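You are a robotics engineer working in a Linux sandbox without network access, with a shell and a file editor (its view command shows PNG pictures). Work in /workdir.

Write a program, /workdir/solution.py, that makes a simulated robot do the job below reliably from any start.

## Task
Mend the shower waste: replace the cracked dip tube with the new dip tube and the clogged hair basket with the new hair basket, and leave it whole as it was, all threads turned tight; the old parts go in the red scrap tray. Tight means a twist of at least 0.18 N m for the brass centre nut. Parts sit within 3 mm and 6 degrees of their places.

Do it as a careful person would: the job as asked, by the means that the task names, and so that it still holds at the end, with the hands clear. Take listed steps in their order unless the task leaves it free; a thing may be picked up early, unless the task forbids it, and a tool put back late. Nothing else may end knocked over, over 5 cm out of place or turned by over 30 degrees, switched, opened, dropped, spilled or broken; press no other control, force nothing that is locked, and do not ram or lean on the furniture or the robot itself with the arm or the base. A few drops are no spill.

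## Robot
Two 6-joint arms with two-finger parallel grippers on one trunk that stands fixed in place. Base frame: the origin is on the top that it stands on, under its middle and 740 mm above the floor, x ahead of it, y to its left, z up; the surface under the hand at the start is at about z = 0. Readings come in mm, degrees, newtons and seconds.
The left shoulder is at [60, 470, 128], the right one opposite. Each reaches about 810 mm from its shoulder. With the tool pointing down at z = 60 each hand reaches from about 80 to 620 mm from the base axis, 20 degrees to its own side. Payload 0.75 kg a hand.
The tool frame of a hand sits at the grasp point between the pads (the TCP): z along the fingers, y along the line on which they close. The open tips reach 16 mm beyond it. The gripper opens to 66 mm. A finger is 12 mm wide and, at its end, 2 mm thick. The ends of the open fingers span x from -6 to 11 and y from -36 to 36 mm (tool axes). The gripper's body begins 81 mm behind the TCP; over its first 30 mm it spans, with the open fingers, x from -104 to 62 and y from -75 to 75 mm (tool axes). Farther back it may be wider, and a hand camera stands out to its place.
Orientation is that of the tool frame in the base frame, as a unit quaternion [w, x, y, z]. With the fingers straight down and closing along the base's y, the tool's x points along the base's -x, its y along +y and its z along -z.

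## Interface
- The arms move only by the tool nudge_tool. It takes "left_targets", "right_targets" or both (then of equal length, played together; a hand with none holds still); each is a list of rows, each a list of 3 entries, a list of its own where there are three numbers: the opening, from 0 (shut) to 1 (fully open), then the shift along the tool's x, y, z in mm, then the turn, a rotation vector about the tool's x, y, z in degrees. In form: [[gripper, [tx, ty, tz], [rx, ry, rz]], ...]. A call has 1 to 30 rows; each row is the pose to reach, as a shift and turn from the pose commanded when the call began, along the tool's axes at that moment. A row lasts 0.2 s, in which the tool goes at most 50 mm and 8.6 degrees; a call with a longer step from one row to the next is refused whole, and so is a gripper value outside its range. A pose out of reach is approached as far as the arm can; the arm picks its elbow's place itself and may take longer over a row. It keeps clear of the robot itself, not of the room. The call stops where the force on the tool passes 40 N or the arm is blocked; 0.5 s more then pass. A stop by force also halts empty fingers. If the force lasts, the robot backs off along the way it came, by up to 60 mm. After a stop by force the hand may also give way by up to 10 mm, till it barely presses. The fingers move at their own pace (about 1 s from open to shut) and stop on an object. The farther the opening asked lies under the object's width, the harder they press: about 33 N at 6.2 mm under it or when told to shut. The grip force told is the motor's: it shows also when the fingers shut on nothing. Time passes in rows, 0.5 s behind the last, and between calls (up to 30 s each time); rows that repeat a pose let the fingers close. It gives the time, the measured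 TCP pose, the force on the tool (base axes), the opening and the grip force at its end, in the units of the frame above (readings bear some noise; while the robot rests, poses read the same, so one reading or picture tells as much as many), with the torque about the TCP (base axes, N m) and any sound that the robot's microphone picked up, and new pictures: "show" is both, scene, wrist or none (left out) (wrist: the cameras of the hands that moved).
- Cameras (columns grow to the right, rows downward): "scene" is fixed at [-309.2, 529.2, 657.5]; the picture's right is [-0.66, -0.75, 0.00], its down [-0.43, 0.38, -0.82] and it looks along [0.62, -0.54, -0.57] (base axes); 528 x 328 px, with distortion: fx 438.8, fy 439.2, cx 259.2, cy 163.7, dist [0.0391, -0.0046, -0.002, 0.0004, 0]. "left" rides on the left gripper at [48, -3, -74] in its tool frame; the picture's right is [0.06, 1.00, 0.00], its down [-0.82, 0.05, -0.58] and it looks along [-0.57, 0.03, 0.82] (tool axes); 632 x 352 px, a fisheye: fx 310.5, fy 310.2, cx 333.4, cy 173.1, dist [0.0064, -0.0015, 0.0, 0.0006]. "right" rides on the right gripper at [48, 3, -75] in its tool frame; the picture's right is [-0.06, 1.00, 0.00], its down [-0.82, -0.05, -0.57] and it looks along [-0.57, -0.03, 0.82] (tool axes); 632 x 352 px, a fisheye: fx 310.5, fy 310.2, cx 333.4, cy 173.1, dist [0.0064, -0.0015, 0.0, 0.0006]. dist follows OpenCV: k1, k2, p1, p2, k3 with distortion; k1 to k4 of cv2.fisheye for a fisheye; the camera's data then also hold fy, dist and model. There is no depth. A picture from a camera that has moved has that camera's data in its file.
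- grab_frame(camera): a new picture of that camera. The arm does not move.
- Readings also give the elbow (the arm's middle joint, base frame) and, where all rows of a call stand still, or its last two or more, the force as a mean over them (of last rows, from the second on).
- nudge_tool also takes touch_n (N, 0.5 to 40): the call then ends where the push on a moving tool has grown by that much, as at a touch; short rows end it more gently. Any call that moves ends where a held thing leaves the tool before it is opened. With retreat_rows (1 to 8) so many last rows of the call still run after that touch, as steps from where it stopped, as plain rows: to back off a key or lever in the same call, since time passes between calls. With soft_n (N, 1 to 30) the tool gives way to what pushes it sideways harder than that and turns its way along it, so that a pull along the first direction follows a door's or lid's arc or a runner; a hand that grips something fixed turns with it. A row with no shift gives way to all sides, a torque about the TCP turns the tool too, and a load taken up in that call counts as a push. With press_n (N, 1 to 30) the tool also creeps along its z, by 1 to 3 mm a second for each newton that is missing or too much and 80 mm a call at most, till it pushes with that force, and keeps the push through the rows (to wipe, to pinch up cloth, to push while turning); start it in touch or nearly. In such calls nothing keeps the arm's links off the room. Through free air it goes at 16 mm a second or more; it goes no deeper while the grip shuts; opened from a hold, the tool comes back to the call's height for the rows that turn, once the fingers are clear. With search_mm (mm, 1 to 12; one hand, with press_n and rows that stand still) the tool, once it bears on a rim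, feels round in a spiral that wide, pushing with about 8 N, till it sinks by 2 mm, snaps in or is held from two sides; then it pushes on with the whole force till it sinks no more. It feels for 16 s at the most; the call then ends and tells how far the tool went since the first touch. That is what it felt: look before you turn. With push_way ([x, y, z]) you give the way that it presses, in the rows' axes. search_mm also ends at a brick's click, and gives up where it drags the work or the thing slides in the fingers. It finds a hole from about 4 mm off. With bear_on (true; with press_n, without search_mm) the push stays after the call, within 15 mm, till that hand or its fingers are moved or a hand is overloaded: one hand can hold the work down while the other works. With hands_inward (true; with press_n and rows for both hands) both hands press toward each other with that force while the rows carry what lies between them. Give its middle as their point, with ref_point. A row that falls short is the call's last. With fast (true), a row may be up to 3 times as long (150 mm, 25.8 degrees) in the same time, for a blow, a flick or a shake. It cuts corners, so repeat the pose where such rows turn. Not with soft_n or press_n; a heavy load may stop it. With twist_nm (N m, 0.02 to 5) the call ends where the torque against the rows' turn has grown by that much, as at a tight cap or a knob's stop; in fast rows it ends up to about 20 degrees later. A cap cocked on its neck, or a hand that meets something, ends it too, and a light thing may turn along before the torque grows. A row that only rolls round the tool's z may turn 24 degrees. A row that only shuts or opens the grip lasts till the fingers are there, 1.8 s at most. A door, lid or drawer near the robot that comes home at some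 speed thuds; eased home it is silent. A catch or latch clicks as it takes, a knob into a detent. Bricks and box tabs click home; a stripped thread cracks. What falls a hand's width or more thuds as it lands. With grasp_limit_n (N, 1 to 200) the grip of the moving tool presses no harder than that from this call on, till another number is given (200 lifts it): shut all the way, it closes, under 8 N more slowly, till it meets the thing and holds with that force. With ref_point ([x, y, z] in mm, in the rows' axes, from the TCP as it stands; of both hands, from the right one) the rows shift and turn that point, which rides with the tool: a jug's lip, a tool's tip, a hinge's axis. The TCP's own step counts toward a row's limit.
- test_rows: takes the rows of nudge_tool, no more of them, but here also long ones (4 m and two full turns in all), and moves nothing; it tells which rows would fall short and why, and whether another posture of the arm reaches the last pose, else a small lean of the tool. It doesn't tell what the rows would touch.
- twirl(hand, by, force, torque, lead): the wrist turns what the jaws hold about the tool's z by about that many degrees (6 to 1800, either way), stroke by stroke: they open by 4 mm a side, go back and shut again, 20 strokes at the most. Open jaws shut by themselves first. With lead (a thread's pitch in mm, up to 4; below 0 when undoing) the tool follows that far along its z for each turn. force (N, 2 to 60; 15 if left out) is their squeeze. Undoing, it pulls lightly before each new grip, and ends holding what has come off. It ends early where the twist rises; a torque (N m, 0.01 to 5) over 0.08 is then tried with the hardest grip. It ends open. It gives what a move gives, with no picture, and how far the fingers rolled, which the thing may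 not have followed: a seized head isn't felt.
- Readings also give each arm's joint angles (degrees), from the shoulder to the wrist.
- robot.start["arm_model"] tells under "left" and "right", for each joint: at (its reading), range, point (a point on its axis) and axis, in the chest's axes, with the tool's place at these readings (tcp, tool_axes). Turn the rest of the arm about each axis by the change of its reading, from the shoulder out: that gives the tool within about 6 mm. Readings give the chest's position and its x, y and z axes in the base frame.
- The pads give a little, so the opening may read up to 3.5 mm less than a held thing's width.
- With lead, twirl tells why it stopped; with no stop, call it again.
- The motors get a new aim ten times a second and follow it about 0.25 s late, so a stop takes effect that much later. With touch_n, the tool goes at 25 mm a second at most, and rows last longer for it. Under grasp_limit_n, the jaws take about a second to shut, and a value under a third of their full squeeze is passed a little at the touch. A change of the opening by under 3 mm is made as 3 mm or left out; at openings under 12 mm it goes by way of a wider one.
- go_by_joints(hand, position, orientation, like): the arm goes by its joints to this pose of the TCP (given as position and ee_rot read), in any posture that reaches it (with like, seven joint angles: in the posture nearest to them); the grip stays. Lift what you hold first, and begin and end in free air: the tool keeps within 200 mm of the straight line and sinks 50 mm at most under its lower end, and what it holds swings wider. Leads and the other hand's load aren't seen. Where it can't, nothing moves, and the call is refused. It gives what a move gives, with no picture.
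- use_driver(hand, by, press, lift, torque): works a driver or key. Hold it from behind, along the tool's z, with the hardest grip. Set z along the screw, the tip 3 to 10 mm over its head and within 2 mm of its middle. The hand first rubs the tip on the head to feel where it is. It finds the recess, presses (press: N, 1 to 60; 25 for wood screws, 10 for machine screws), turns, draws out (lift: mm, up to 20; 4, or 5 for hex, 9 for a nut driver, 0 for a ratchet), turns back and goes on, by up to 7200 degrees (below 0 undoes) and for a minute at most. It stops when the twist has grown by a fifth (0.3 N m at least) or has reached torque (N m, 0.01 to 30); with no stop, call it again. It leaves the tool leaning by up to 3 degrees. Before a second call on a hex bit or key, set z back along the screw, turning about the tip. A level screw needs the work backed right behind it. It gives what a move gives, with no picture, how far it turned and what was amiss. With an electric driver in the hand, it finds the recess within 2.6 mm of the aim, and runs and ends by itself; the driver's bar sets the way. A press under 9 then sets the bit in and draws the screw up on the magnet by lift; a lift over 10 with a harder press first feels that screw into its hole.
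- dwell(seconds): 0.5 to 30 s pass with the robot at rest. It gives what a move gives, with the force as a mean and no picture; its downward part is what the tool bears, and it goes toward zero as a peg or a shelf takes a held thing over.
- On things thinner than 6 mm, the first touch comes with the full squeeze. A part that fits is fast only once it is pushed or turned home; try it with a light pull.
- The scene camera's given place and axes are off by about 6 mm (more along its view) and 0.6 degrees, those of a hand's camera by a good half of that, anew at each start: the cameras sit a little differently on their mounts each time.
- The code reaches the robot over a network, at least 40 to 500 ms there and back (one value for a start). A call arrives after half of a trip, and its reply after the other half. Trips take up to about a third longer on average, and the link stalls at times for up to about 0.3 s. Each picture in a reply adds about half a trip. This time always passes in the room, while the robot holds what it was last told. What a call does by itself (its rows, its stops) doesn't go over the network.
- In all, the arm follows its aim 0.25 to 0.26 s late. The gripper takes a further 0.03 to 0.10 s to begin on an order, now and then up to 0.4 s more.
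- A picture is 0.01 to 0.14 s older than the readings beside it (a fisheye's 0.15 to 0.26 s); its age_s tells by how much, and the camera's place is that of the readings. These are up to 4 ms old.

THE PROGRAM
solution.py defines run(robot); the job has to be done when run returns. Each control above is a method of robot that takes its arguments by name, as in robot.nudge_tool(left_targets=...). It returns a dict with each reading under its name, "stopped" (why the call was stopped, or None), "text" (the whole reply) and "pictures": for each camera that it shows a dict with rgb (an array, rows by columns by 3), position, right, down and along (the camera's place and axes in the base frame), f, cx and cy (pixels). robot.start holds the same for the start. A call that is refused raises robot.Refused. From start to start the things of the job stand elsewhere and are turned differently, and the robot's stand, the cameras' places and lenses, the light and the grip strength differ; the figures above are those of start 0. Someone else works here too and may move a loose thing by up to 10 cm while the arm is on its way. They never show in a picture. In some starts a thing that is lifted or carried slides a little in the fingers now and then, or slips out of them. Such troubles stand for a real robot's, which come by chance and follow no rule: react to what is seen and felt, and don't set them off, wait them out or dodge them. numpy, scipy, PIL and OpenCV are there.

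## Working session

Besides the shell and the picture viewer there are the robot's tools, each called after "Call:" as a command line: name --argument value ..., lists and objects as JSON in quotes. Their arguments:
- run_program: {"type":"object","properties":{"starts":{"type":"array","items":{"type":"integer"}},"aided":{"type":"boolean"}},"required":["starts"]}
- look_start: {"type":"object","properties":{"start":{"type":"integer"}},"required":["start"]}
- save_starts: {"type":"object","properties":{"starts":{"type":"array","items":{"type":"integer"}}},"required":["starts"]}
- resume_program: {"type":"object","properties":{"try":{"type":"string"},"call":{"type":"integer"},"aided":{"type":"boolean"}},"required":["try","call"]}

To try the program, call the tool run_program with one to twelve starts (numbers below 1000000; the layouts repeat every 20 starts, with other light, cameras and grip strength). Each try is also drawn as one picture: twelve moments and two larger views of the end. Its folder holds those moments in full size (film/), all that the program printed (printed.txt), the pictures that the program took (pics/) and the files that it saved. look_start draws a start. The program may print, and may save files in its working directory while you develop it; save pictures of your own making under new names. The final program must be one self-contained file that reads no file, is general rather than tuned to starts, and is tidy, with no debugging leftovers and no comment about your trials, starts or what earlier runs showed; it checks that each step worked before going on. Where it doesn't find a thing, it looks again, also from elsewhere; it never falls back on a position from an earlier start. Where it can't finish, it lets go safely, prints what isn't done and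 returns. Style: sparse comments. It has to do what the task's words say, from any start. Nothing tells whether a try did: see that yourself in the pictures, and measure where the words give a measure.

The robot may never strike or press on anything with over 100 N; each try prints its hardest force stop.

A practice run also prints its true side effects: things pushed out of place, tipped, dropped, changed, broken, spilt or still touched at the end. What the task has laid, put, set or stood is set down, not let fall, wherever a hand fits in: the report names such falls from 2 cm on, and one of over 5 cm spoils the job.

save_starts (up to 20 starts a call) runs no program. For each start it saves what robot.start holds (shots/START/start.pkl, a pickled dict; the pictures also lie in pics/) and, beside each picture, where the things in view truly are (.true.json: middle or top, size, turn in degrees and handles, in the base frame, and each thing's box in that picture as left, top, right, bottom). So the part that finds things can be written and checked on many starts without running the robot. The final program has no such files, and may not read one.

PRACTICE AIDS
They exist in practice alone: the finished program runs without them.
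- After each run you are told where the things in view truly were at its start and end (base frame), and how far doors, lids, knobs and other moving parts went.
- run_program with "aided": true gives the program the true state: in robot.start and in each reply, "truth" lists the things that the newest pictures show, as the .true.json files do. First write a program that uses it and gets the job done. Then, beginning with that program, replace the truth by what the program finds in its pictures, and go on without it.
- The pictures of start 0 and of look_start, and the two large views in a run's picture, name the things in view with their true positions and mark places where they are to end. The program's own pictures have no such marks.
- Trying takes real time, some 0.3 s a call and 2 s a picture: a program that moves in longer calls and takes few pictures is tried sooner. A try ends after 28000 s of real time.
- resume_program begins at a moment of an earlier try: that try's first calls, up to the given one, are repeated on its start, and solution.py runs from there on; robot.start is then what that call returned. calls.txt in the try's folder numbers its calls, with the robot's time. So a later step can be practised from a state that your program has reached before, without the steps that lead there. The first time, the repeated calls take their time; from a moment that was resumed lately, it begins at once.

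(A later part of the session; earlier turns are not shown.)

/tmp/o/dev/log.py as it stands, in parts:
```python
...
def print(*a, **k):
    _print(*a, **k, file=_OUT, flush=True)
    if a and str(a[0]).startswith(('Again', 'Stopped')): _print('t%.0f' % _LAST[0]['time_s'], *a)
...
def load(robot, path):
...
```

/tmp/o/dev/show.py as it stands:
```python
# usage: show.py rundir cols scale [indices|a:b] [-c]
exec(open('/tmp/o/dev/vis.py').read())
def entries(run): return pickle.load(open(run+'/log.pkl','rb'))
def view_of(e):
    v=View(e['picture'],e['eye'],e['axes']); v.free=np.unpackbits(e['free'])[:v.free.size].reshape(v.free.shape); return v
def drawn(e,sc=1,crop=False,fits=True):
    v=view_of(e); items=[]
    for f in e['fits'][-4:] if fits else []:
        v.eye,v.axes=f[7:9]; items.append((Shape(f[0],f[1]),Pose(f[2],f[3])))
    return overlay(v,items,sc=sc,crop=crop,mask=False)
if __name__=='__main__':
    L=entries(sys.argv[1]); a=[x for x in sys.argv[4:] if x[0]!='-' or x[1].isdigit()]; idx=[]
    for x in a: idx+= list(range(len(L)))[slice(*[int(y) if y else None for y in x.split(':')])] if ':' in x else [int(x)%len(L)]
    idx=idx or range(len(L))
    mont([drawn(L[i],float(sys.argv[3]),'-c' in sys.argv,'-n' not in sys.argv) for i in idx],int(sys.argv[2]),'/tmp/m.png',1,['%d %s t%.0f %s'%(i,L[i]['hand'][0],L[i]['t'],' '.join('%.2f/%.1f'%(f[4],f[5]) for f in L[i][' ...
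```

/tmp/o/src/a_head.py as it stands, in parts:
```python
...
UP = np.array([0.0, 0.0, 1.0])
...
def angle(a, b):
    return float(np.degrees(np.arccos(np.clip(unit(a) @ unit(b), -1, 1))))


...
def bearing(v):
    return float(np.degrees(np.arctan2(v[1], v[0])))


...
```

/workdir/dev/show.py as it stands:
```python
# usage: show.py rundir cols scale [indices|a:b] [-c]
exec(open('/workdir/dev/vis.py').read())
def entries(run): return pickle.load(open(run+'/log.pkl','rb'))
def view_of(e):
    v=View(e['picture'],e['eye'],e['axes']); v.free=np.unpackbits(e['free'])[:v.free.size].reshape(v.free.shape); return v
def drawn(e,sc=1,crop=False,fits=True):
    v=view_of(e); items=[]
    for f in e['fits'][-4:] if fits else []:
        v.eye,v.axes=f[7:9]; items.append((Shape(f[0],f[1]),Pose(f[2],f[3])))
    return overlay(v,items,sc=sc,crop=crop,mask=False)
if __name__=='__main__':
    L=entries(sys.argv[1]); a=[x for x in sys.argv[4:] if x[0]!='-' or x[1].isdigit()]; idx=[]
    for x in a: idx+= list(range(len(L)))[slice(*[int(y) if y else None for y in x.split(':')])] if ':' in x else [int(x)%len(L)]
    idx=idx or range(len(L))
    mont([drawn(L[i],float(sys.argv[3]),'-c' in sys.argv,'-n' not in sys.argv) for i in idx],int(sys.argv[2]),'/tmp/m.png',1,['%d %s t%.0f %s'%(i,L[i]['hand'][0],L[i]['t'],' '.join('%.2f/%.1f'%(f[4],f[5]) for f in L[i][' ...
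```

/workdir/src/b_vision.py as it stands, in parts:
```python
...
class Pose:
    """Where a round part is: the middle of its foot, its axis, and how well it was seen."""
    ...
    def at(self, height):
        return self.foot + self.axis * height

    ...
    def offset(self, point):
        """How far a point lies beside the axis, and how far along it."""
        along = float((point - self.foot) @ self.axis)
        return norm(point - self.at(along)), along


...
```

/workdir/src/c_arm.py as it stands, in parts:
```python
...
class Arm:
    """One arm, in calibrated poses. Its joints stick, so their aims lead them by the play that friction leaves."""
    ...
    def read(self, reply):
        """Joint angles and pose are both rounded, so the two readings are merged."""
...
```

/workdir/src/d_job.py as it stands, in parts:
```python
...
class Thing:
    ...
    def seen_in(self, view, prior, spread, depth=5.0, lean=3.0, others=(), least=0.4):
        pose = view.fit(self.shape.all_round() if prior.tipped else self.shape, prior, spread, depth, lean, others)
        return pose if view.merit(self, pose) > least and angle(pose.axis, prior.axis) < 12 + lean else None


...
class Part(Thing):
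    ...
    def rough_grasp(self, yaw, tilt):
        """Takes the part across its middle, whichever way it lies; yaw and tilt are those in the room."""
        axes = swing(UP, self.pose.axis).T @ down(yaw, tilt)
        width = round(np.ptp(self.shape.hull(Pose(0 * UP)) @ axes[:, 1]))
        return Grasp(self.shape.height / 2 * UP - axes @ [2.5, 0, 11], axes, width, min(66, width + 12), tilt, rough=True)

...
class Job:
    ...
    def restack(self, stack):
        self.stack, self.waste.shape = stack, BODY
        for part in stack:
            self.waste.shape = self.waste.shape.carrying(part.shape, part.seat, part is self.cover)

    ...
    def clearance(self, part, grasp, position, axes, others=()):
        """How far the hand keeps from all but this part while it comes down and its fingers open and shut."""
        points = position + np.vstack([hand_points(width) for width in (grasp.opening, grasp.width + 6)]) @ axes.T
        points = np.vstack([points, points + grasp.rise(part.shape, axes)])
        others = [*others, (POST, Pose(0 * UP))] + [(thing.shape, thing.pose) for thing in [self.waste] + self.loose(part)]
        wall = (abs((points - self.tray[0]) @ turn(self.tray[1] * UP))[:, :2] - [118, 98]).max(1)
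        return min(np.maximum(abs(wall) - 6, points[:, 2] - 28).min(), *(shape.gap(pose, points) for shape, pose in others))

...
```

Call:
run_program --starts '[120,121,123,124,125,127,130,132,133,135,137,138]' --aided true

```text
start 120: the program ran to its end; ended at 1353 s after 619 calls; force stops 0; side effects: none; picture: runs/064_start120/film.png
truly, at the start (base frame, mm): shower waste body middle [285.0, -32.0, 45.0], turned -95.0 degrees; new dip tube middle [269.0, 302.0, 28.0], turned -171.0 degrees; new hair basket middle [263.0, 166.0, 19.0], turned -88.0 degrees; chrome waste cover middle [275.0, -31.0, 90.0], turned -95.0 degrees; clogged hair basket middle [275.0, -31.0, 60.0], turned -95.0 degrees; red scrap tray top [252.0, -283.0, 4.0], turned -108.0 degrees; waste spares tray middle [275.0, 235.0, 19.0], turned -90.0 degrees; shower waste leaflet middle [533.0, -52.0, 133.0], turned -90.0 degrees; red scrap tray middle [252.0, -283.0, 14.0], turned -108.0 degrees
truly, at the end (base frame, mm): shower waste body middle [286.0, -32.0, 45.0], turned -97.0 degrees; new dip tube middle [276.0, -30.0, 42.0], turned 157.0 degrees; new hair basket middle [276.0, -30.0, 60.0], turned -103.0 degrees; brass centre nut middle [276.0, -31.0, 82.0], turned -44.0 degrees; chrome waste cover middle [276.0, -31.0, 90.0], turned -96.0 degrees; cracked dip tube middle [304.0, -307.0, 28.0], turned -121.0 degrees; clogged hair basket middle [201.0, -274.0, 19.0], turned -105.0 degrees; red scrap tray top [252.0, -283.0, 4.0], turned -108.0 degrees; red scrap tray middle [252.0, -283.0, 14.0], turned -108.0 degrees; waste spares tray middle [275.0, 235.0, 19.0], turned -90.0 degrees; thread tape reel middle [412.0, 557.0, 23.0], turned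 -90.0 degrees; thread tape reel middle [410.0, 560.0, 8.0], turned -90.0 degrees; tap grease tub middle [430.0, -560.0, 20.0], turned -110.0 degrees
t227 Again: the cover got away.
t598 Again: the cracked tube got away.
t800 Again: the new basket got away.
t943 Again: the nut got away.
t1012 Again: the nut got away.

start 121: the program ran to its end; ended at 983 s after 528 calls; force stops 0; side effects: none; picture: runs/064_start121/film.png
truly, at the start (base frame, mm): shower waste body middle [204.0, -27.0, 45.0], turned -76.0 degrees; new dip tube middle [316.0, 295.0, 28.0], turned 53.0 degrees; new hair basket middle [199.0, 262.0, 19.0], turned -167.0 degrees; chrome waste cover middle [194.0, -29.0, 90.0], turned -76.0 degrees; red scrap tray top [285.0, -242.0, 4.0], turned -91.0 degrees; waste spares tray middle [275.0, 235.0, 19.0], turned -90.0 degrees; red scrap tray middle [285.0, -242.0, 14.0], turned -91.0 degrees; shower waste leaflet middle [527.0, -18.0, 133.0], turned -88.0 degrees
truly, at the end (base frame, mm): shower waste body middle [206.0, -26.0, 45.0], turned -76.0 degrees; new dip tube middle [195.0, -28.0, 42.0], turned 14.0 degrees; new hair basket middle [195.0, -28.0, 60.0], turned 176.0 degrees; brass centre nut middle [196.0, -28.0, 82.0], turned -83.0 degrees; chrome waste cover middle [196.0, -28.0, 90.0], turned -77.0 degrees; cracked dip tube middle [338.0, -252.0, 28.0], turned -110.0 degrees; clogged hair basket middle [233.0, -241.0, 19.0], turned -105.0 degrees; red scrap tray top [285.0, -242.0, 4.0], turned -91.0 degrees; waste spares tray middle [275.0, 235.0, 19.0], turned -90.0 degrees; red scrap tray middle [285.0, -242.0, 14.0], turned -91.0 degrees; thread tape reel middle [412.0, 557.0, 23.0],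 turned -90.0 degrees; thread tape reel middle [410.0, 560.0, 8.0], turned -90.0 degrees; tap grease tub middle [430.0, -560.0, 20.0], turned -110.0 degrees
t184 Again: the cover got away.
t587 Again: the new basket got away.
t710 Again: the nut got away.

start 123: the program ran to its end; ended at 1252 s after 530 calls; force stops 0; side effects: none; picture: runs/064_start123/film.png
truly, at the start (base frame, mm): shower waste body middle [335.0, 52.0, 45.0], turned -131.0 degrees; new dip tube middle [387.0, 342.0, 29.0], turned 111.0 degrees; new hair basket middle [250.0, 266.0, 21.0], turned -90.0 degrees; chrome waste cover middle [327.0, 59.0, 90.0], turned -131.0 degrees; red scrap tray top [283.0, -230.0, 4.0], turned -113.0 degrees; waste spares tray middle [320.0, 306.0, 19.0], turned -90.0 degrees; red scrap tray middle [283.0, -230.0, 14.0], turned -113.0 degrees; shower waste leaflet middle [576.0, 117.0, 133.0], turned -91.0 degrees; thread tape reel middle [462.0, 607.0, 23.0], turned -90.0 degrees; thread tape reel middle [460.0, 610.0, 8.0], turned -90.0 degrees
truly, at the end (base frame, mm): shower waste body middle [332.0, 56.0, 45.0], turned -131.0 degrees; new hair basket middle [324.0, 63.0, 60.0], turned -102.0 degrees; chrome waste cover middle [324.0, 62.0, 90.0], turned -129.0 degrees; cracked dip tube middle [321.0, -259.0, 28.0], turned -155.0 degrees; clogged hair basket middle [234.0, -218.0, 19.0], turned -138.0 degrees; red scrap tray top [283.0, -230.0, 4.0], turned -113.0 degrees; red scrap tray middle [283.0, -230.0, 14.0], turned -113.0 degrees; waste spares tray middle [320.0, 305.0, 19.0], turned -91.0 degrees; tap grease tub middle [480.0, -510.0, 20.0], turned -110.0 degrees
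t236 Again: the cover got away.
t608 Again: the cracked tube got away.
t1146 Again: the cover got away.

start 124: the program ran to its end; ended at 1234 s after 608 calls; force stops 0; side effects: none; picture: runs/064_start124/film.png
truly, at the start (base frame, mm): shower waste body middle [349.0, -59.0, 45.0], turned -76.0 degrees; new dip tube middle [347.0, 194.0, 30.0], turned -93.0 degrees; new hair basket middle [257.0, 219.0, 20.0], turned 9.0 degrees; chrome waste cover middle [339.0, -62.0, 90.0], turned -76.0 degrees; red scrap tray top [275.0, -305.0, 4.0], turned -76.0 degrees; waste spares tray middle [303.0, 216.0, 19.0], turned -93.0 degrees; red scrap tray middle [275.0, -305.0, 14.0], turned -76.0 degrees; shower waste leaflet middle [579.0, -43.0, 133.0], turned -88.0 degrees
truly, at the end (base frame, mm): shower waste body middle [339.0, -70.0, 45.0], turned -74.0 degrees; new dip tube middle [330.0, -72.0, 42.0], turned -114.0 degrees; new hair basket middle [329.0, -72.0, 60.0], turned 6.0 degrees; brass centre nut middle [330.0, -73.0, 82.0], turned -107.0 degrees; chrome waste cover middle [330.0, -73.0, 90.0], turned -73.0 degrees; cracked dip tube middle [316.0, -295.0, 28.0], turned -2.0 degrees; clogged hair basket middle [223.0, -318.0, 19.0], turned -140.0 degrees; red scrap tray top [275.0, -304.0, 4.0], turned -75.0 degrees; red scrap tray middle [275.0, -304.0, 14.0], turned -75.0 degrees; waste spares tray middle [303.0, 216.0, 19.0], turned -93.0 degrees; thread tape reel middle [462.0, 507.0, 23.0], turned -90.0 degrees; thread tape reel middle [460.0, 510.0, 8.0], turned -90.0 degrees
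t206 Again: the cover got away.
t468 Again: the clogged basket got away.
t702 Again: the cracked tube got away.
t953 Again: the nut got away.

start 125: the program ran to its end; ended at 1439 s after 697 calls; force stops 0; side effects: none; picture: runs/064_start125/film.png
truly, at the start (base frame, mm): shower waste body middle [158.0, -14.0, 45.0], turned -94.0 degrees; new dip tube middle [266.0, 227.0, 30.0], turned -90.0 degrees; new hair basket middle [151.0, 206.0, 21.0], turned -90.0 degrees; chrome waste cover middle [148.0, -13.0, 90.0], turned -94.0 degrees; red scrap tray top [183.0, -255.0, 4.0], turned -99.0 degrees; shower waste leaflet middle [483.0, 43.0, 133.0], turned -90.0 degrees; waste spares tray middle [221.0, 247.0, 19.0], turned -90.0 degrees; red scrap tray middle [183.0, -255.0, 14.0], turned -99.0 degrees
truly, at the end (base frame, mm): shower waste body middle [157.0, -18.0, 45.0], turned -95.0 degrees; new dip tube middle [147.0, -17.0, 42.0], turned -125.0 degrees; new hair basket middle [147.0, -17.0, 60.0], turned -74.0 degrees; brass centre nut middle [147.0, -17.0, 82.0], turned 87.0 degrees; chrome waste cover middle [147.0, -17.0, 90.0], turned -94.0 degrees; cracked dip tube middle [253.0, -239.0, 28.0], turned -80.0 degrees; clogged hair basket middle [130.0, -252.0, 19.0], turned -102.0 degrees; red scrap tray top [183.0, -255.0, 4.0], turned -99.0 degrees; red scrap tray middle [183.0, -255.0, 14.0], turned -99.0 degrees; waste spares tray middle [221.0, 247.0, 19.0], turned -90.0 degrees; thread tape reel middle [362.0, 557.0, 23.0], turned -90.0 degrees; thread tape reel middle [360.0, 560.0, 8.0], turned -90.0 degrees; tap grease tub middle [380.0, -560.0, 20.0], turned -110.0 degrees
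t423 Again: the cracked tube got away.
t685 Again: the new basket got away.
t950 Again: the nut got away.
t1018 Again: the nut got away.

start 127: the program ran to its end; ended at 1246 s after 608 calls; force stops 0; side effects: none; picture: runs/064_start127/film.png
truly, at the start (base frame, mm): shower waste body middle [275.0, -14.0, 45.0], turned -49.0 degrees; new dip tube middle [317.0, 215.0, 30.0], turned -91.0 degrees; new hair basket middle [199.0, 250.0, 19.0], turned -39.0 degrees; chrome waste cover middle [268.0, -20.0, 90.0], turned -49.0 degrees; red scrap tray top [252.0, -265.0, 4.0], turned -92.0 degrees; waste spares tray middle [272.0, 235.0, 19.0], turned -91.0 degrees; shower waste leaflet middle [522.0, -66.0, 133.0], turned -89.0 degrees; red scrap tray middle [252.0, -265.0, 14.0], turned -92.0 degrees
truly, at the end (base frame, mm): shower waste body middle [273.0, -16.0, 45.0], turned -48.0 degrees; new dip tube middle [265.0, -23.0, 42.0], turned -115.0 degrees; new hair basket middle [265.0, -22.0, 60.0], turned -57.0 degrees; brass centre nut middle [266.0, -23.0, 82.0], turned -163.0 degrees; chrome waste cover middle [266.0, -23.0, 90.0], turned -54.0 degrees; cracked dip tube middle [301.0, -270.0, 28.0], turned -61.0 degrees; clogged hair basket middle [202.0, -262.0, 19.0], turned -53.0 degrees; red scrap tray top [252.0, -265.0, 4.0], turned -92.0 degrees; red scrap tray middle [252.0, -265.0, 14.0], turned -92.0 degrees; waste spares tray middle [272.0, 235.0, 19.0], turned -91.0 degrees; thread tape reel middle [412.0, 557.0, 23.0], turned -90.0 degrees; thread tape reel middle [410.0, 560.0, 8.0], turned -90.0 degrees; tap grease tub middle [430.0, -560.0, 20.0], turned -110.0 degrees
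t352 Again: the nut got away.
t479 Again: the clogged basket got away.
t595 Again: the cracked tube got away.
t782 Again: the new basket got away.
t1151 Again: the cover got away.

start 130: the program ran to its end; ended at 1147 s after 525 calls; force stops 0; side effects: none; picture: runs/064_start130/film.png
truly, at the start (base frame, mm): shower waste body middle [222.0, -59.0, 45.0], turned -61.0 degrees; new dip tube middle [357.0, 193.0, 30.0], turned -86.0 degrees; new hair basket middle [255.0, 245.0, 19.0], turned -103.0 degrees; chrome waste cover middle [213.0, -64.0, 90.0], turned -61.0 degrees; clogged hair basket middle [213.0, -64.0, 60.0], turned -61.0 degrees; red scrap tray top [323.0, -310.0, 4.0], turned -79.0 degrees; red scrap tray middle [323.0, -310.0, 14.0], turned -79.0 degrees; waste spares tray middle [311.0, 210.0, 19.0], turned -86.0 degrees; shower waste leaflet middle [578.0, -60.0, 133.0], turned -89.0 degrees
truly, at the end (base frame, mm): shower waste body middle [221.0, -61.0, 45.0], turned -58.0 degrees; new dip tube middle [212.0, -66.0, 42.0], turned -50.0 degrees; new hair basket middle [212.0, -66.0, 60.0], turned -128.0 degrees; brass centre nut middle [212.0, -66.0, 82.0], turned -41.0 degrees; chrome waste cover middle [212.0, -66.0, 90.0], turned -61.0 degrees; cracked dip tube middle [376.0, -305.0, 28.0], turned -48.0 degrees; clogged hair basket middle [272.0, -325.0, 19.0], turned -91.0 degrees; red scrap tray top [323.0, -310.0, 4.0], turned -79.0 degrees; red scrap tray middle [323.0, -310.0, 14.0], turned -79.0 degrees; waste spares tray middle [311.0, 210.0, 19.0], turned -86.0 degrees; thread tape reel middle [462.0, 507.0, 23.0], turned -90.0 degrees; thread tape reel middle [460.0, 510.0, 8.0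], turned -90.0 degrees
t226 Again: the cover got away.
t580 Again: the cracked tube got away.
t724 Again: the new tube got away.

start 132: the program ran to its end; ended at 1521 s after 670 calls; force stops 0; side effects: none; picture: runs/064_start132/film.png
truly, at the start (base frame, mm): shower waste body middle [201.0, 6.0, 45.0], turned -86.0 degrees; new dip tube middle [261.0, 274.0, 29.0], turned -119.0 degrees; new hair basket middle [146.0, 245.0, 19.0], turned 126.0 degrees; chrome waste cover middle [191.0, 6.0, 90.0], turned -86.0 degrees; red scrap tray top [197.0, -252.0, 4.0], turned -59.0 degrees; tap grease tub middle [380.0, -560.0, 20.0], turned -110.0 degrees; waste spares tray middle [225.0, 235.0, 19.0], turned -90.0 degrees; shower waste leaflet middle [480.0, 13.0, 133.0], turned -90.0 degrees; red scrap tray middle [197.0, -252.0, 14.0], turned -59.0 degrees
truly, at the end (base frame, mm): shower waste body middle [199.0, 10.0, 45.0], turned -87.0 degrees; chrome waste cover middle [189.0, 9.0, 90.0], turned -88.0 degrees; cracked dip tube middle [241.0, -237.0, 28.0], turned -107.0 degrees; clogged hair basket middle [152.0, -285.0, 19.0], turned -105.0 degrees; red scrap tray top [197.0, -253.0, 4.0], turned -59.0 degrees; red scrap tray middle [197.0, -253.0, 14.0], turned -59.0 degrees; waste spares tray middle [225.0, 235.0, 19.0], turned -90.0 degrees; thread tape reel middle [362.0, 557.0, 23.0], turned -90.0 degrees; tap grease tub middle [380.0, -560.0, 20.0], turned -110.0 degrees; thread tape reel middle [360.0, 560.0, 8.0], turned -90.0 degrees
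t224 Again: the cover got away.
t500 Again: the clogged basket got away.
t669 Again: the new tube got away.
t868 Again: the nut got away.
t907 Again: the nut could not be gripped.

start 133: the program ran to its end; ended at 712 s after 311 calls; force stops 0; side effects: none; picture: runs/064_start133/film.png
truly, at the start (base frame, mm): shower waste body middle [348.0, 12.0, 45.0], turned -106.0 degrees; new dip tube middle [361.0, 246.0, 30.0], turned -91.0 degrees; new hair basket middle [246.0, 228.0, 21.0], turned -91.0 degrees; chrome waste cover middle [338.0, 15.0, 90.0], turned -106.0 degrees; cracked dip tube middle [338.0, 15.0, 42.0], turned -106.0 degrees; red scrap tray top [271.0, -235.0, 4.0], turned -83.0 degrees; waste spares tray middle [317.0, 267.0, 19.0], turned -91.0 degrees; red scrap tray middle [271.0, -235.0, 14.0], turned -83.0 degrees; shower waste leaflet middle [571.0, 3.0, 133.0], turned -90.0 degrees
truly, at the end (base frame, mm): shower waste body middle [350.0, 8.0, 45.0], turned -105.0 degrees; new dip tube middle [361.0, 246.0, 30.0], turned -91.0 degrees; new hair basket middle [246.0, 228.0, 21.0], turned -91.0 degrees; brass centre nut middle [314.0, 37.0, 68.0], turned -159.0 degrees; chrome waste cover middle [70.0, 203.0, 23.0], turned -107.0 degrees; cracked dip tube middle [340.0, 10.0, 42.0], turned -105.0 degrees; clogged hair basket middle [341.0, 10.0, 60.0], turned -105.0 degrees; red scrap tray top [271.0, -235.0, 4.0], turned -83.0 degrees; red scrap tray middle [271.0, -235.0, 14.0], turned -83.0 degrees; waste spares tray middle [317.0, 267.0, 19.0], turned -91.0 degrees; tap grease tub middle [480.0, -510.0, 20.0], turned -110.0 degrees
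t197 Again: the cover got away.
t452 Again: the nut got away.
t489 Again: the nut could not be gripped.
t518 Again: the nut could not be gripped.
t541 Again: the nut could not be gripped.
t602 Again: the nut could not be gripped.
t637 Again: the nut could not be gripped.
t671 Again: the nut could not be gripped.
t704 Again: the nut could not be gripped.
t704 Stopped, as the nut could not be gripped. Not done: undo the nut, scrap the clogged basket, scrap the cracked tube, fit the new tube, fit the new basket, tighten the nut, put on the cover.

start 135: the program ran to its end; ended at 1216 s after 583 calls; force stops 0; side effects: none; picture: runs/064_start135/film.png
truly, at the start (base frame, mm): shower waste body middle [294.0, 8.0, 45.0], turned -87.0 degrees; new dip tube middle [307.0, 240.0, 30.0], turned -95.0 degrees; new hair basket middle [220.0, 293.0, 19.0], turned 1.0 degrees; chrome waste cover middle [284.0, 7.0, 90.0], turned -87.0 degrees; cracked dip tube middle [284.0, 7.0, 42.0], turned -87.0 degrees; red scrap tray top [255.0, -202.0, 4.0], turned -97.0 degrees; waste spares tray middle [264.0, 264.0, 19.0], turned -95.0 degrees; red scrap tray middle [255.0, -202.0, 14.0], turned -97.0 degrees; shower waste leaflet middle [521.0, 53.0, 133.0], turned -90.0 degrees
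truly, at the end (base frame, mm): shower waste body middle [293.0, 13.0, 45.0], turned -85.0 degrees; new dip tube middle [283.0, 12.0, 42.0], turned -22.0 degrees; new hair basket middle [282.0, 12.0, 60.0], turned 70.0 degrees; chrome waste cover middle [283.0, 12.0, 90.0], turned -57.0 degrees; cracked dip tube middle [307.0, -212.0, 28.0], turned -93.0 degrees; clogged hair basket middle [204.0, -199.0, 19.0], turned -81.0 degrees; red scrap tray top [255.0, -202.0, 4.0], turned -97.0 degrees; waste spares tray middle [264.0, 265.0, 19.0], turned -95.0 degrees; red scrap tray middle [255.0, -202.0, 14.0], turned -97.0 degrees; tap grease tub middle [430.0, -510.0, 20.0], turned -110.0 degrees; thread tape reel middle [412.0, 607.0, 23.0], turned -90.0 degrees; thread tape reel middle [410.0, 610.0, 8.0], turned -90.0 degrees
t368 Again: the clogged basket got away.
t509 Again: the cracked tube got away.
t639 Again: the new tube got away.
t782 Again: the new basket got away.
t1136 Again: the cover got away.

start 137: the program ran to its end; ended at 928 s after 511 calls; force stops 0; side effects: none; picture: runs/064_start137/film.png
truly, at the start (base frame, mm): shower waste body middle [263.0, -2.0, 45.0], turned -113.0 degrees; new dip tube middle [320.0, 215.0, 30.0], turned -90.0 degrees; new hair basket middle [205.0, 195.0, 21.0], turned -90.0 degrees; chrome waste cover middle [254.0, 2.0, 90.0], turned -113.0 degrees; cracked dip tube middle [254.0, 2.0, 42.0], turned -113.0 degrees; clogged hair basket middle [254.0, 2.0, 60.0], turned -113.0 degrees; red scrap tray top [254.0, -267.0, 4.0], turned -116.0 degrees; waste spares tray middle [275.0, 235.0, 19.0], turned -90.0 degrees; shower waste leaflet middle [522.0, -5.0, 133.0], turned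 -90.0 degrees; red scrap tray middle [254.0, -267.0, 14.0], turned -116.0 degrees
truly, at the end (base frame, mm): shower waste body middle [263.0, -2.0, 45.0], turned -112.0 degrees; new dip tube middle [253.0, 2.0, 42.0], turned -114.0 degrees; new hair basket middle [253.0, 3.0, 60.0], turned -96.0 degrees; brass centre nut middle [254.0, 2.0, 82.0], turned -131.0 degrees; chrome waste cover middle [254.0, 2.0, 90.0], turned -114.0 degrees; cracked dip tube middle [297.0, -292.0, 28.0], turned -143.0 degrees; clogged hair basket middle [206.0, -248.0, 19.0], turned -123.0 degrees; red scrap tray top [254.0, -267.0, 4.0], turned -116.0 degrees; red scrap tray middle [254.0, -267.0, 14.0], turned -116.0 degrees; waste spares tray middle [275.0, 235.0, 19.0], turned -90.0 degrees; thread tape reel middle [412.0, 557.0, 23.0], turned -90.0 degrees; thread tape reel middle [410.0, 560.0, 8.0], turned -90.0 degrees; tap grease tub middle [430.0, -560.0, 20.0], turned -110.0 degrees
t371 Again: the cracked tube got away.
t487 Again: the new tube got away.
t659 Again: the nut got away.

start 138: the program ran to its end; ended at 1275 s after 622 calls; force stops 0; side effects: none; picture: runs/064_start138/film.png
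truly, at the start (base frame, mm): shower waste body middle [249.0, 43.0, 45.0], turned -109.0 degrees; new dip tube middle [362.0, 328.0, 28.0], turned -102.0 degrees; new hair basket middle [256.0, 302.0, 19.0], turned -82.0 degrees; chrome waste cover middle [240.0, 46.0, 90.0], turned -109.0 degrees; red scrap tray top [308.0, -236.0, 4.0], turned -83.0 degrees; waste spares tray middle [297.0, 279.0, 19.0], turned -99.0 degrees; red scrap tray middle [308.0, -236.0, 14.0], turned -83.0 degrees; shower waste leaflet middle [569.0, 90.0, 133.0], turned -89.0 degrees; thread tape reel middle [462.0, 607.0, 23.0], turned -90.0 degrees
truly, at the end (base frame, mm): shower waste body middle [245.0, 49.0, 45.0], turned -109.0 degrees; chrome waste cover middle [236.0, 52.0, 90.0], turned -106.0 degrees; cracked dip tube middle [355.0, -232.0, 28.0], turned -140.0 degrees; clogged hair basket middle [256.0, -242.0, 19.0], turned -119.0 degrees; red scrap tray top [308.0, -236.0, 4.0], turned -83.0 degrees; waste spares tray middle [297.0, 279.0, 19.0], turned -99.0 degrees; red scrap tray middle [308.0, -236.0, 14.0], turned -83.0 degrees; tap grease tub middle [480.0, -510.0, 20.0], turned -110.0 degrees
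t203 Again: the cover got away.
t454 Again: the nut got away.
t563 Again: the clogged basket got away.
t688 Again: the cracked tube got away.
t806 Again: the new tube got away.
t950 Again: the new basket got away.
```

```bash
cd /workdir; sed -n '/SLIP nut/,$p' runs/064_start133/dev.txt | cut -c1-150 | sed 's/: the force on the tool.*//' | head -70; python3 - <<'E'
import pickle
L=pickle.load(open('/workdir/runs/064_start133/log.pkl','rb'))
print([(i,round(e['t'])) for i,e in enumerate(L) if e['t']>440])
E
```

```text
  SLIP nut [292.1  42.5 111.2]
185 t421 locate left nut
188 t424 search left nut
190 t431 examine left nut
examined 0.64 (array([312.2,  37.9,  66.5]), 91)
     T brass centre nut [313.0, 39.0, 67.0] yaw -159.0 tilt 90 [51.0, 84.0]
Again: the nut got away.
[s2.pkl call 196]
196 t452 undo_nut 
196 t452 pick_up left nut
grip  cost 29.1 yaw 164 slope 40 lean 0 width 25 tool 57 room -1.4
199 t464 take left nut
  ! 206 483.1 left stopped in row 6 (left hand)
  ! 207 484.8 left stopped in row 3 (left hand)
  ! 208 486.2 left stopped in row 3 (left hand)
Again: the nut could not be gripped.
[s2.pkl call 211]
211 t489 undo_nut 
211 t489 pick_up left nut
grip rough cost 38.0 yaw 13 slope 0 lean 0 width 23 tool 0 room -2.1
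216 t501 take left nut
  ! 221 512.2 left stopped in row 6 (left hand)
  ! 222 513.7 left stopped in row 3 (left hand)
  ! 223 515.0 left stopped in row 2 (left hand)
Again: the nut could not be gripped.
[s2.pkl call 226]
226 t518 undo_nut 
226 t518 pick_up left nut
grip rough cost 49.2 yaw 58 slope 30 lean 0 width 19 tool 30 room -2.9
228 t520 take left nut
  ! 234 534.9 left stopped in row 6 (left hand)
  ! 235 536.4 left stopped in row 3 (left hand)
  ! 236 537.8 left stopped in row 3 (left hand)
Again: the nut could not be gripped.
[s2.pkl call 239]
239 t541 undo_nut 
239 t541 pick_up left nut
239 t541 search left nut
242 t549 examine left nut
examined 0.61 (array([313.7,  36.2,  67.1]), 91)
     T brass centre nut [314.0, 37.0, 68.0] yaw -159.0 tilt 90 [51.0, 84.0]
grip  cost 51.1 yaw 115 slope 40 lean 0 width 25 tool 53 room -3.7
251 t582 take left nut
  ! 255 592.9 left left hand out of reach, approached as far as the arm can: row 1 (row 1: joint 6 at its end (1 is at the shoulder); short by 10.0 mm
  ! 256 595.8 left left hand out of reach, approached as far as the arm can: row 10 (row 10: joint 6 at its end (1 is at the shoulder); short by 6.0 m
  ! 257 597.4 left left hand out of reach, approached as far as the arm can: row 5 (row 5: joint 6 at its end (1 is at the shoulder); short by 10.0 mm
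Again: the nut could not be gripped.
[s2.pkl call 261]
261 t602 undo_nut 
261 t602 pick_up left nut
grip  cost 52.0 yaw 135 slope 85 lean -45 width 25 tool 31 room -2.5
265 t611 take left nut
Again: the nut could not be gripped.
[s2.pkl call 277]
277 t637 undo_nut 
277 t637 pick_up left nut
grip  cost 54.0 yaw -48 slope -35 lean 5 width 25 tool 56 room -4.0
282 t648 take left nut
  ! 288 664.2 left stopped in row 9 (left hand)
  ! 289 666.0 left stopped in row 4 (left hand)
  ! 290 667.7 left stopped in row 4 (left hand)
Again: the nut could not be gripped.
[s2.pkl call 293]
293 t671 undo_nut 
293 t671 pick_up left nut
grip rough cost 54.2 yaw -138 slope 10 lean 0 width 14 tool 10 room -3.7
297 t679 take left nut
  ! 304 698.1 left stopped in row 6 (left hand)
  ! 305 699.5 left stopped in row 3 (left hand)
  ! 306 701.1 left stopped in row 3 (left hand)
[(45, 441), (46, 448), (47, 452), (48, 464), (49, 479), (50, 501), (51, 508), (52, 520), (53, 532), (54, 549), (55, 560), (56, 566), (57, 571), (58, 582), (59, 598), (60, 611), (61, 627), (62, 648), (63, 660), (64, 679), (65, 694)]
```

```bash
cd /workdir; python3 dev/show.py runs/064_start133 4 0.6 45 47 48 49 50 51 52 53 61 63 64 65 -n
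```

```text
(no output)
```

View /tmp/m.png

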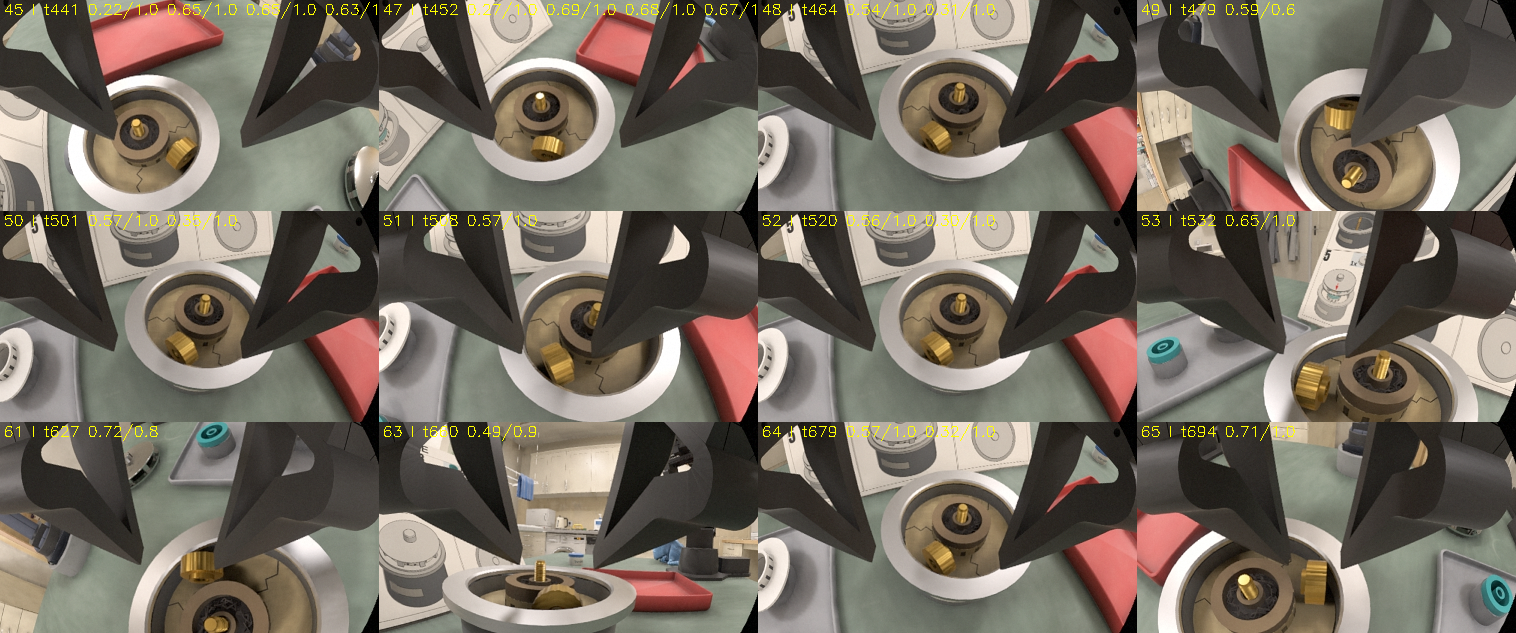

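```bash
cd /workdir; cat > /tmp/t1.py <<'E'
import sys; sys.argv=sys.argv[:1]+['none']
exec(open('/workdir/dev/t_case.py').read())
import types
R=types.SimpleNamespace(start=pickle.load(open('shots/0/start.pkl','rb'))); arm=Arm(R,'left')
J.tray=(np.array([900,900,4.]),0); J.restack([J.old_tube,J.old_basket])
for q in J.parts: q.pose=Pose([900,900,0])
L=entries('runs/064_start133')
st=pickle.load(open('runs/064_start133/s2.pkl','rb'))[0]; w0=Pose(st['waste.pose'][1]); print('kept waste',w0.foot)
for i in (45,47,48,50,51,53,61,65):
    v=view_of(L[i]); w=J.waste.seen_in(v,w0,8,3,.5); p=J.nut.seen_in(v,Pose(*st['nut.pose'][1:]),8,3,3)
    if w and p: print(i,w.foot.round(1),round(w.score,2),'nut',p.at(7).round(1),'r,z',np.round(w.offset(p.at(7)),1),'axis',round(bearing(p.axis)),round(angle(p.axis,UP)),'radial',round(bearing(p.at(7)-w.foot)))
    if i==48: J.waste.pose=Pose(w.foot); J.nut.pose=p
part=J.nut
for margin in (12,8,6):
  for deep in (11,13.5):
    best=[]
    for way in bearing(part.pose.axis)+np.arange(0,360,15):
        for tilt in range(-30,31,10):
            for dx in (-4,-2,0,2,4):
                g=part.rough_grasp(way,tilt); g.opening=g.width+margin; g.position=g.position-g.axes@[dx,0,deep-11]
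                best.append((round(J.clearance(part,g,*g.at(part.pose)),1),round(way-bearing(part.pose.axis)),tilt,dx,g.width))
    print(margin,deep,sorted(best)[::-1][:3],'dx0',sorted(b for b in best if b[3]==0)[::-1][:2])
E
python3 /tmp/t1.py 2>&1 | sed 's/np.float64//g'
```

```text
kept waste [338.07  12.57  -0.4 ]
45 [339.1  11.3  -0.4] 0.85 nut [312.4  38.   67. ] r,z [37.7 67.4] axis 112 90 radial 135
47 [338.6  11.2  -0.3] 0.66 nut [312.   38.1  67.3] r,z [37.7 67.6] axis 112 91 radial 135
48 [338.6  11.   -0.5] 0.6 nut [311.9  37.9  66.9] r,z [37.7 67.5] axis 112 90 radial 135
50 [339.4   9.7  -0.5] 0.61 nut [312.8  36.7  67.7] r,z [37.7 68.3] axis 112 91 radial 135
51 [339.5   9.8  -0.5] 0.78 nut [312.8  36.7  67.7] r,z [37.8 68.3] axis 111 90 radial 135
53 [339.3   9.2  -0.2] 0.74 nut [312.6  36.2  67.9] r,z [37.7 68.3] axis 111 90 radial 135
61 [339.4  10.1  -1.1] 0.77 nut [313.1  36.4  67.4] r,z [37.2 68.4] axis 112 90 radial 135
65 [339.4  10.   -0.6] 0.84 nut [313.5  36.4  68.3] r,z [37.  68.8] axis 111 90 radial 134
12 11 [((1.1), 30, 0, -4, 29), ((1.0), 30, 10, -4, 29), ((0.6), 15, 0, -4, 29)] dx0 [((-0.9), 30, 20, 0, 29), ((-1.0), 30, 10, 0, 29)]
12 13.5 [((1.4), 210, -20, 4, 29), ((1.2), 30, 20, -2, 29), ((1.2), 30, 10, -4, 29)] dx0 [((-0.2), 30, 20, 0, 29), ((-0.3), 30, 30, 0, 29)]
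8 11 [((1.8), 30, 0, -4, 29), ((1.5), 15, 0, -4, 29), ((1.4), 210, -20, 4, 29)] dx0 [((0.1), 30, 20, 0, 29), ((-0.3), 30, 10, 0, 29)]
8 13.5 [((2.3), 210, -20, 4, 29), ((2.2), 30, 0, -4, 29), ((1.7), 30, 10, -2, 29)] dx0 [((0.9), 30, 20, 0, 29), ((0.4), 30, 10, 0, 29)]
6 11 [((1.9), 30, 10, -2, 29), ((1.9), 30, 0, -4, 29), ((1.5), 15, 0, -4, 29)] dx0 [((0.6), 30, 20, 0, 29), ((0.2), 30, 10, 0, 29)]
6 13.5 [((2.8), 30, 0, -4, 29), ((2.3), 210, -20, 4, 29), ((2.3), 30, 10, -2, 29)] dx0 [((1.3), 30, 20, 0, 29), ((0.9), 30, 10, 0, 29)]
```

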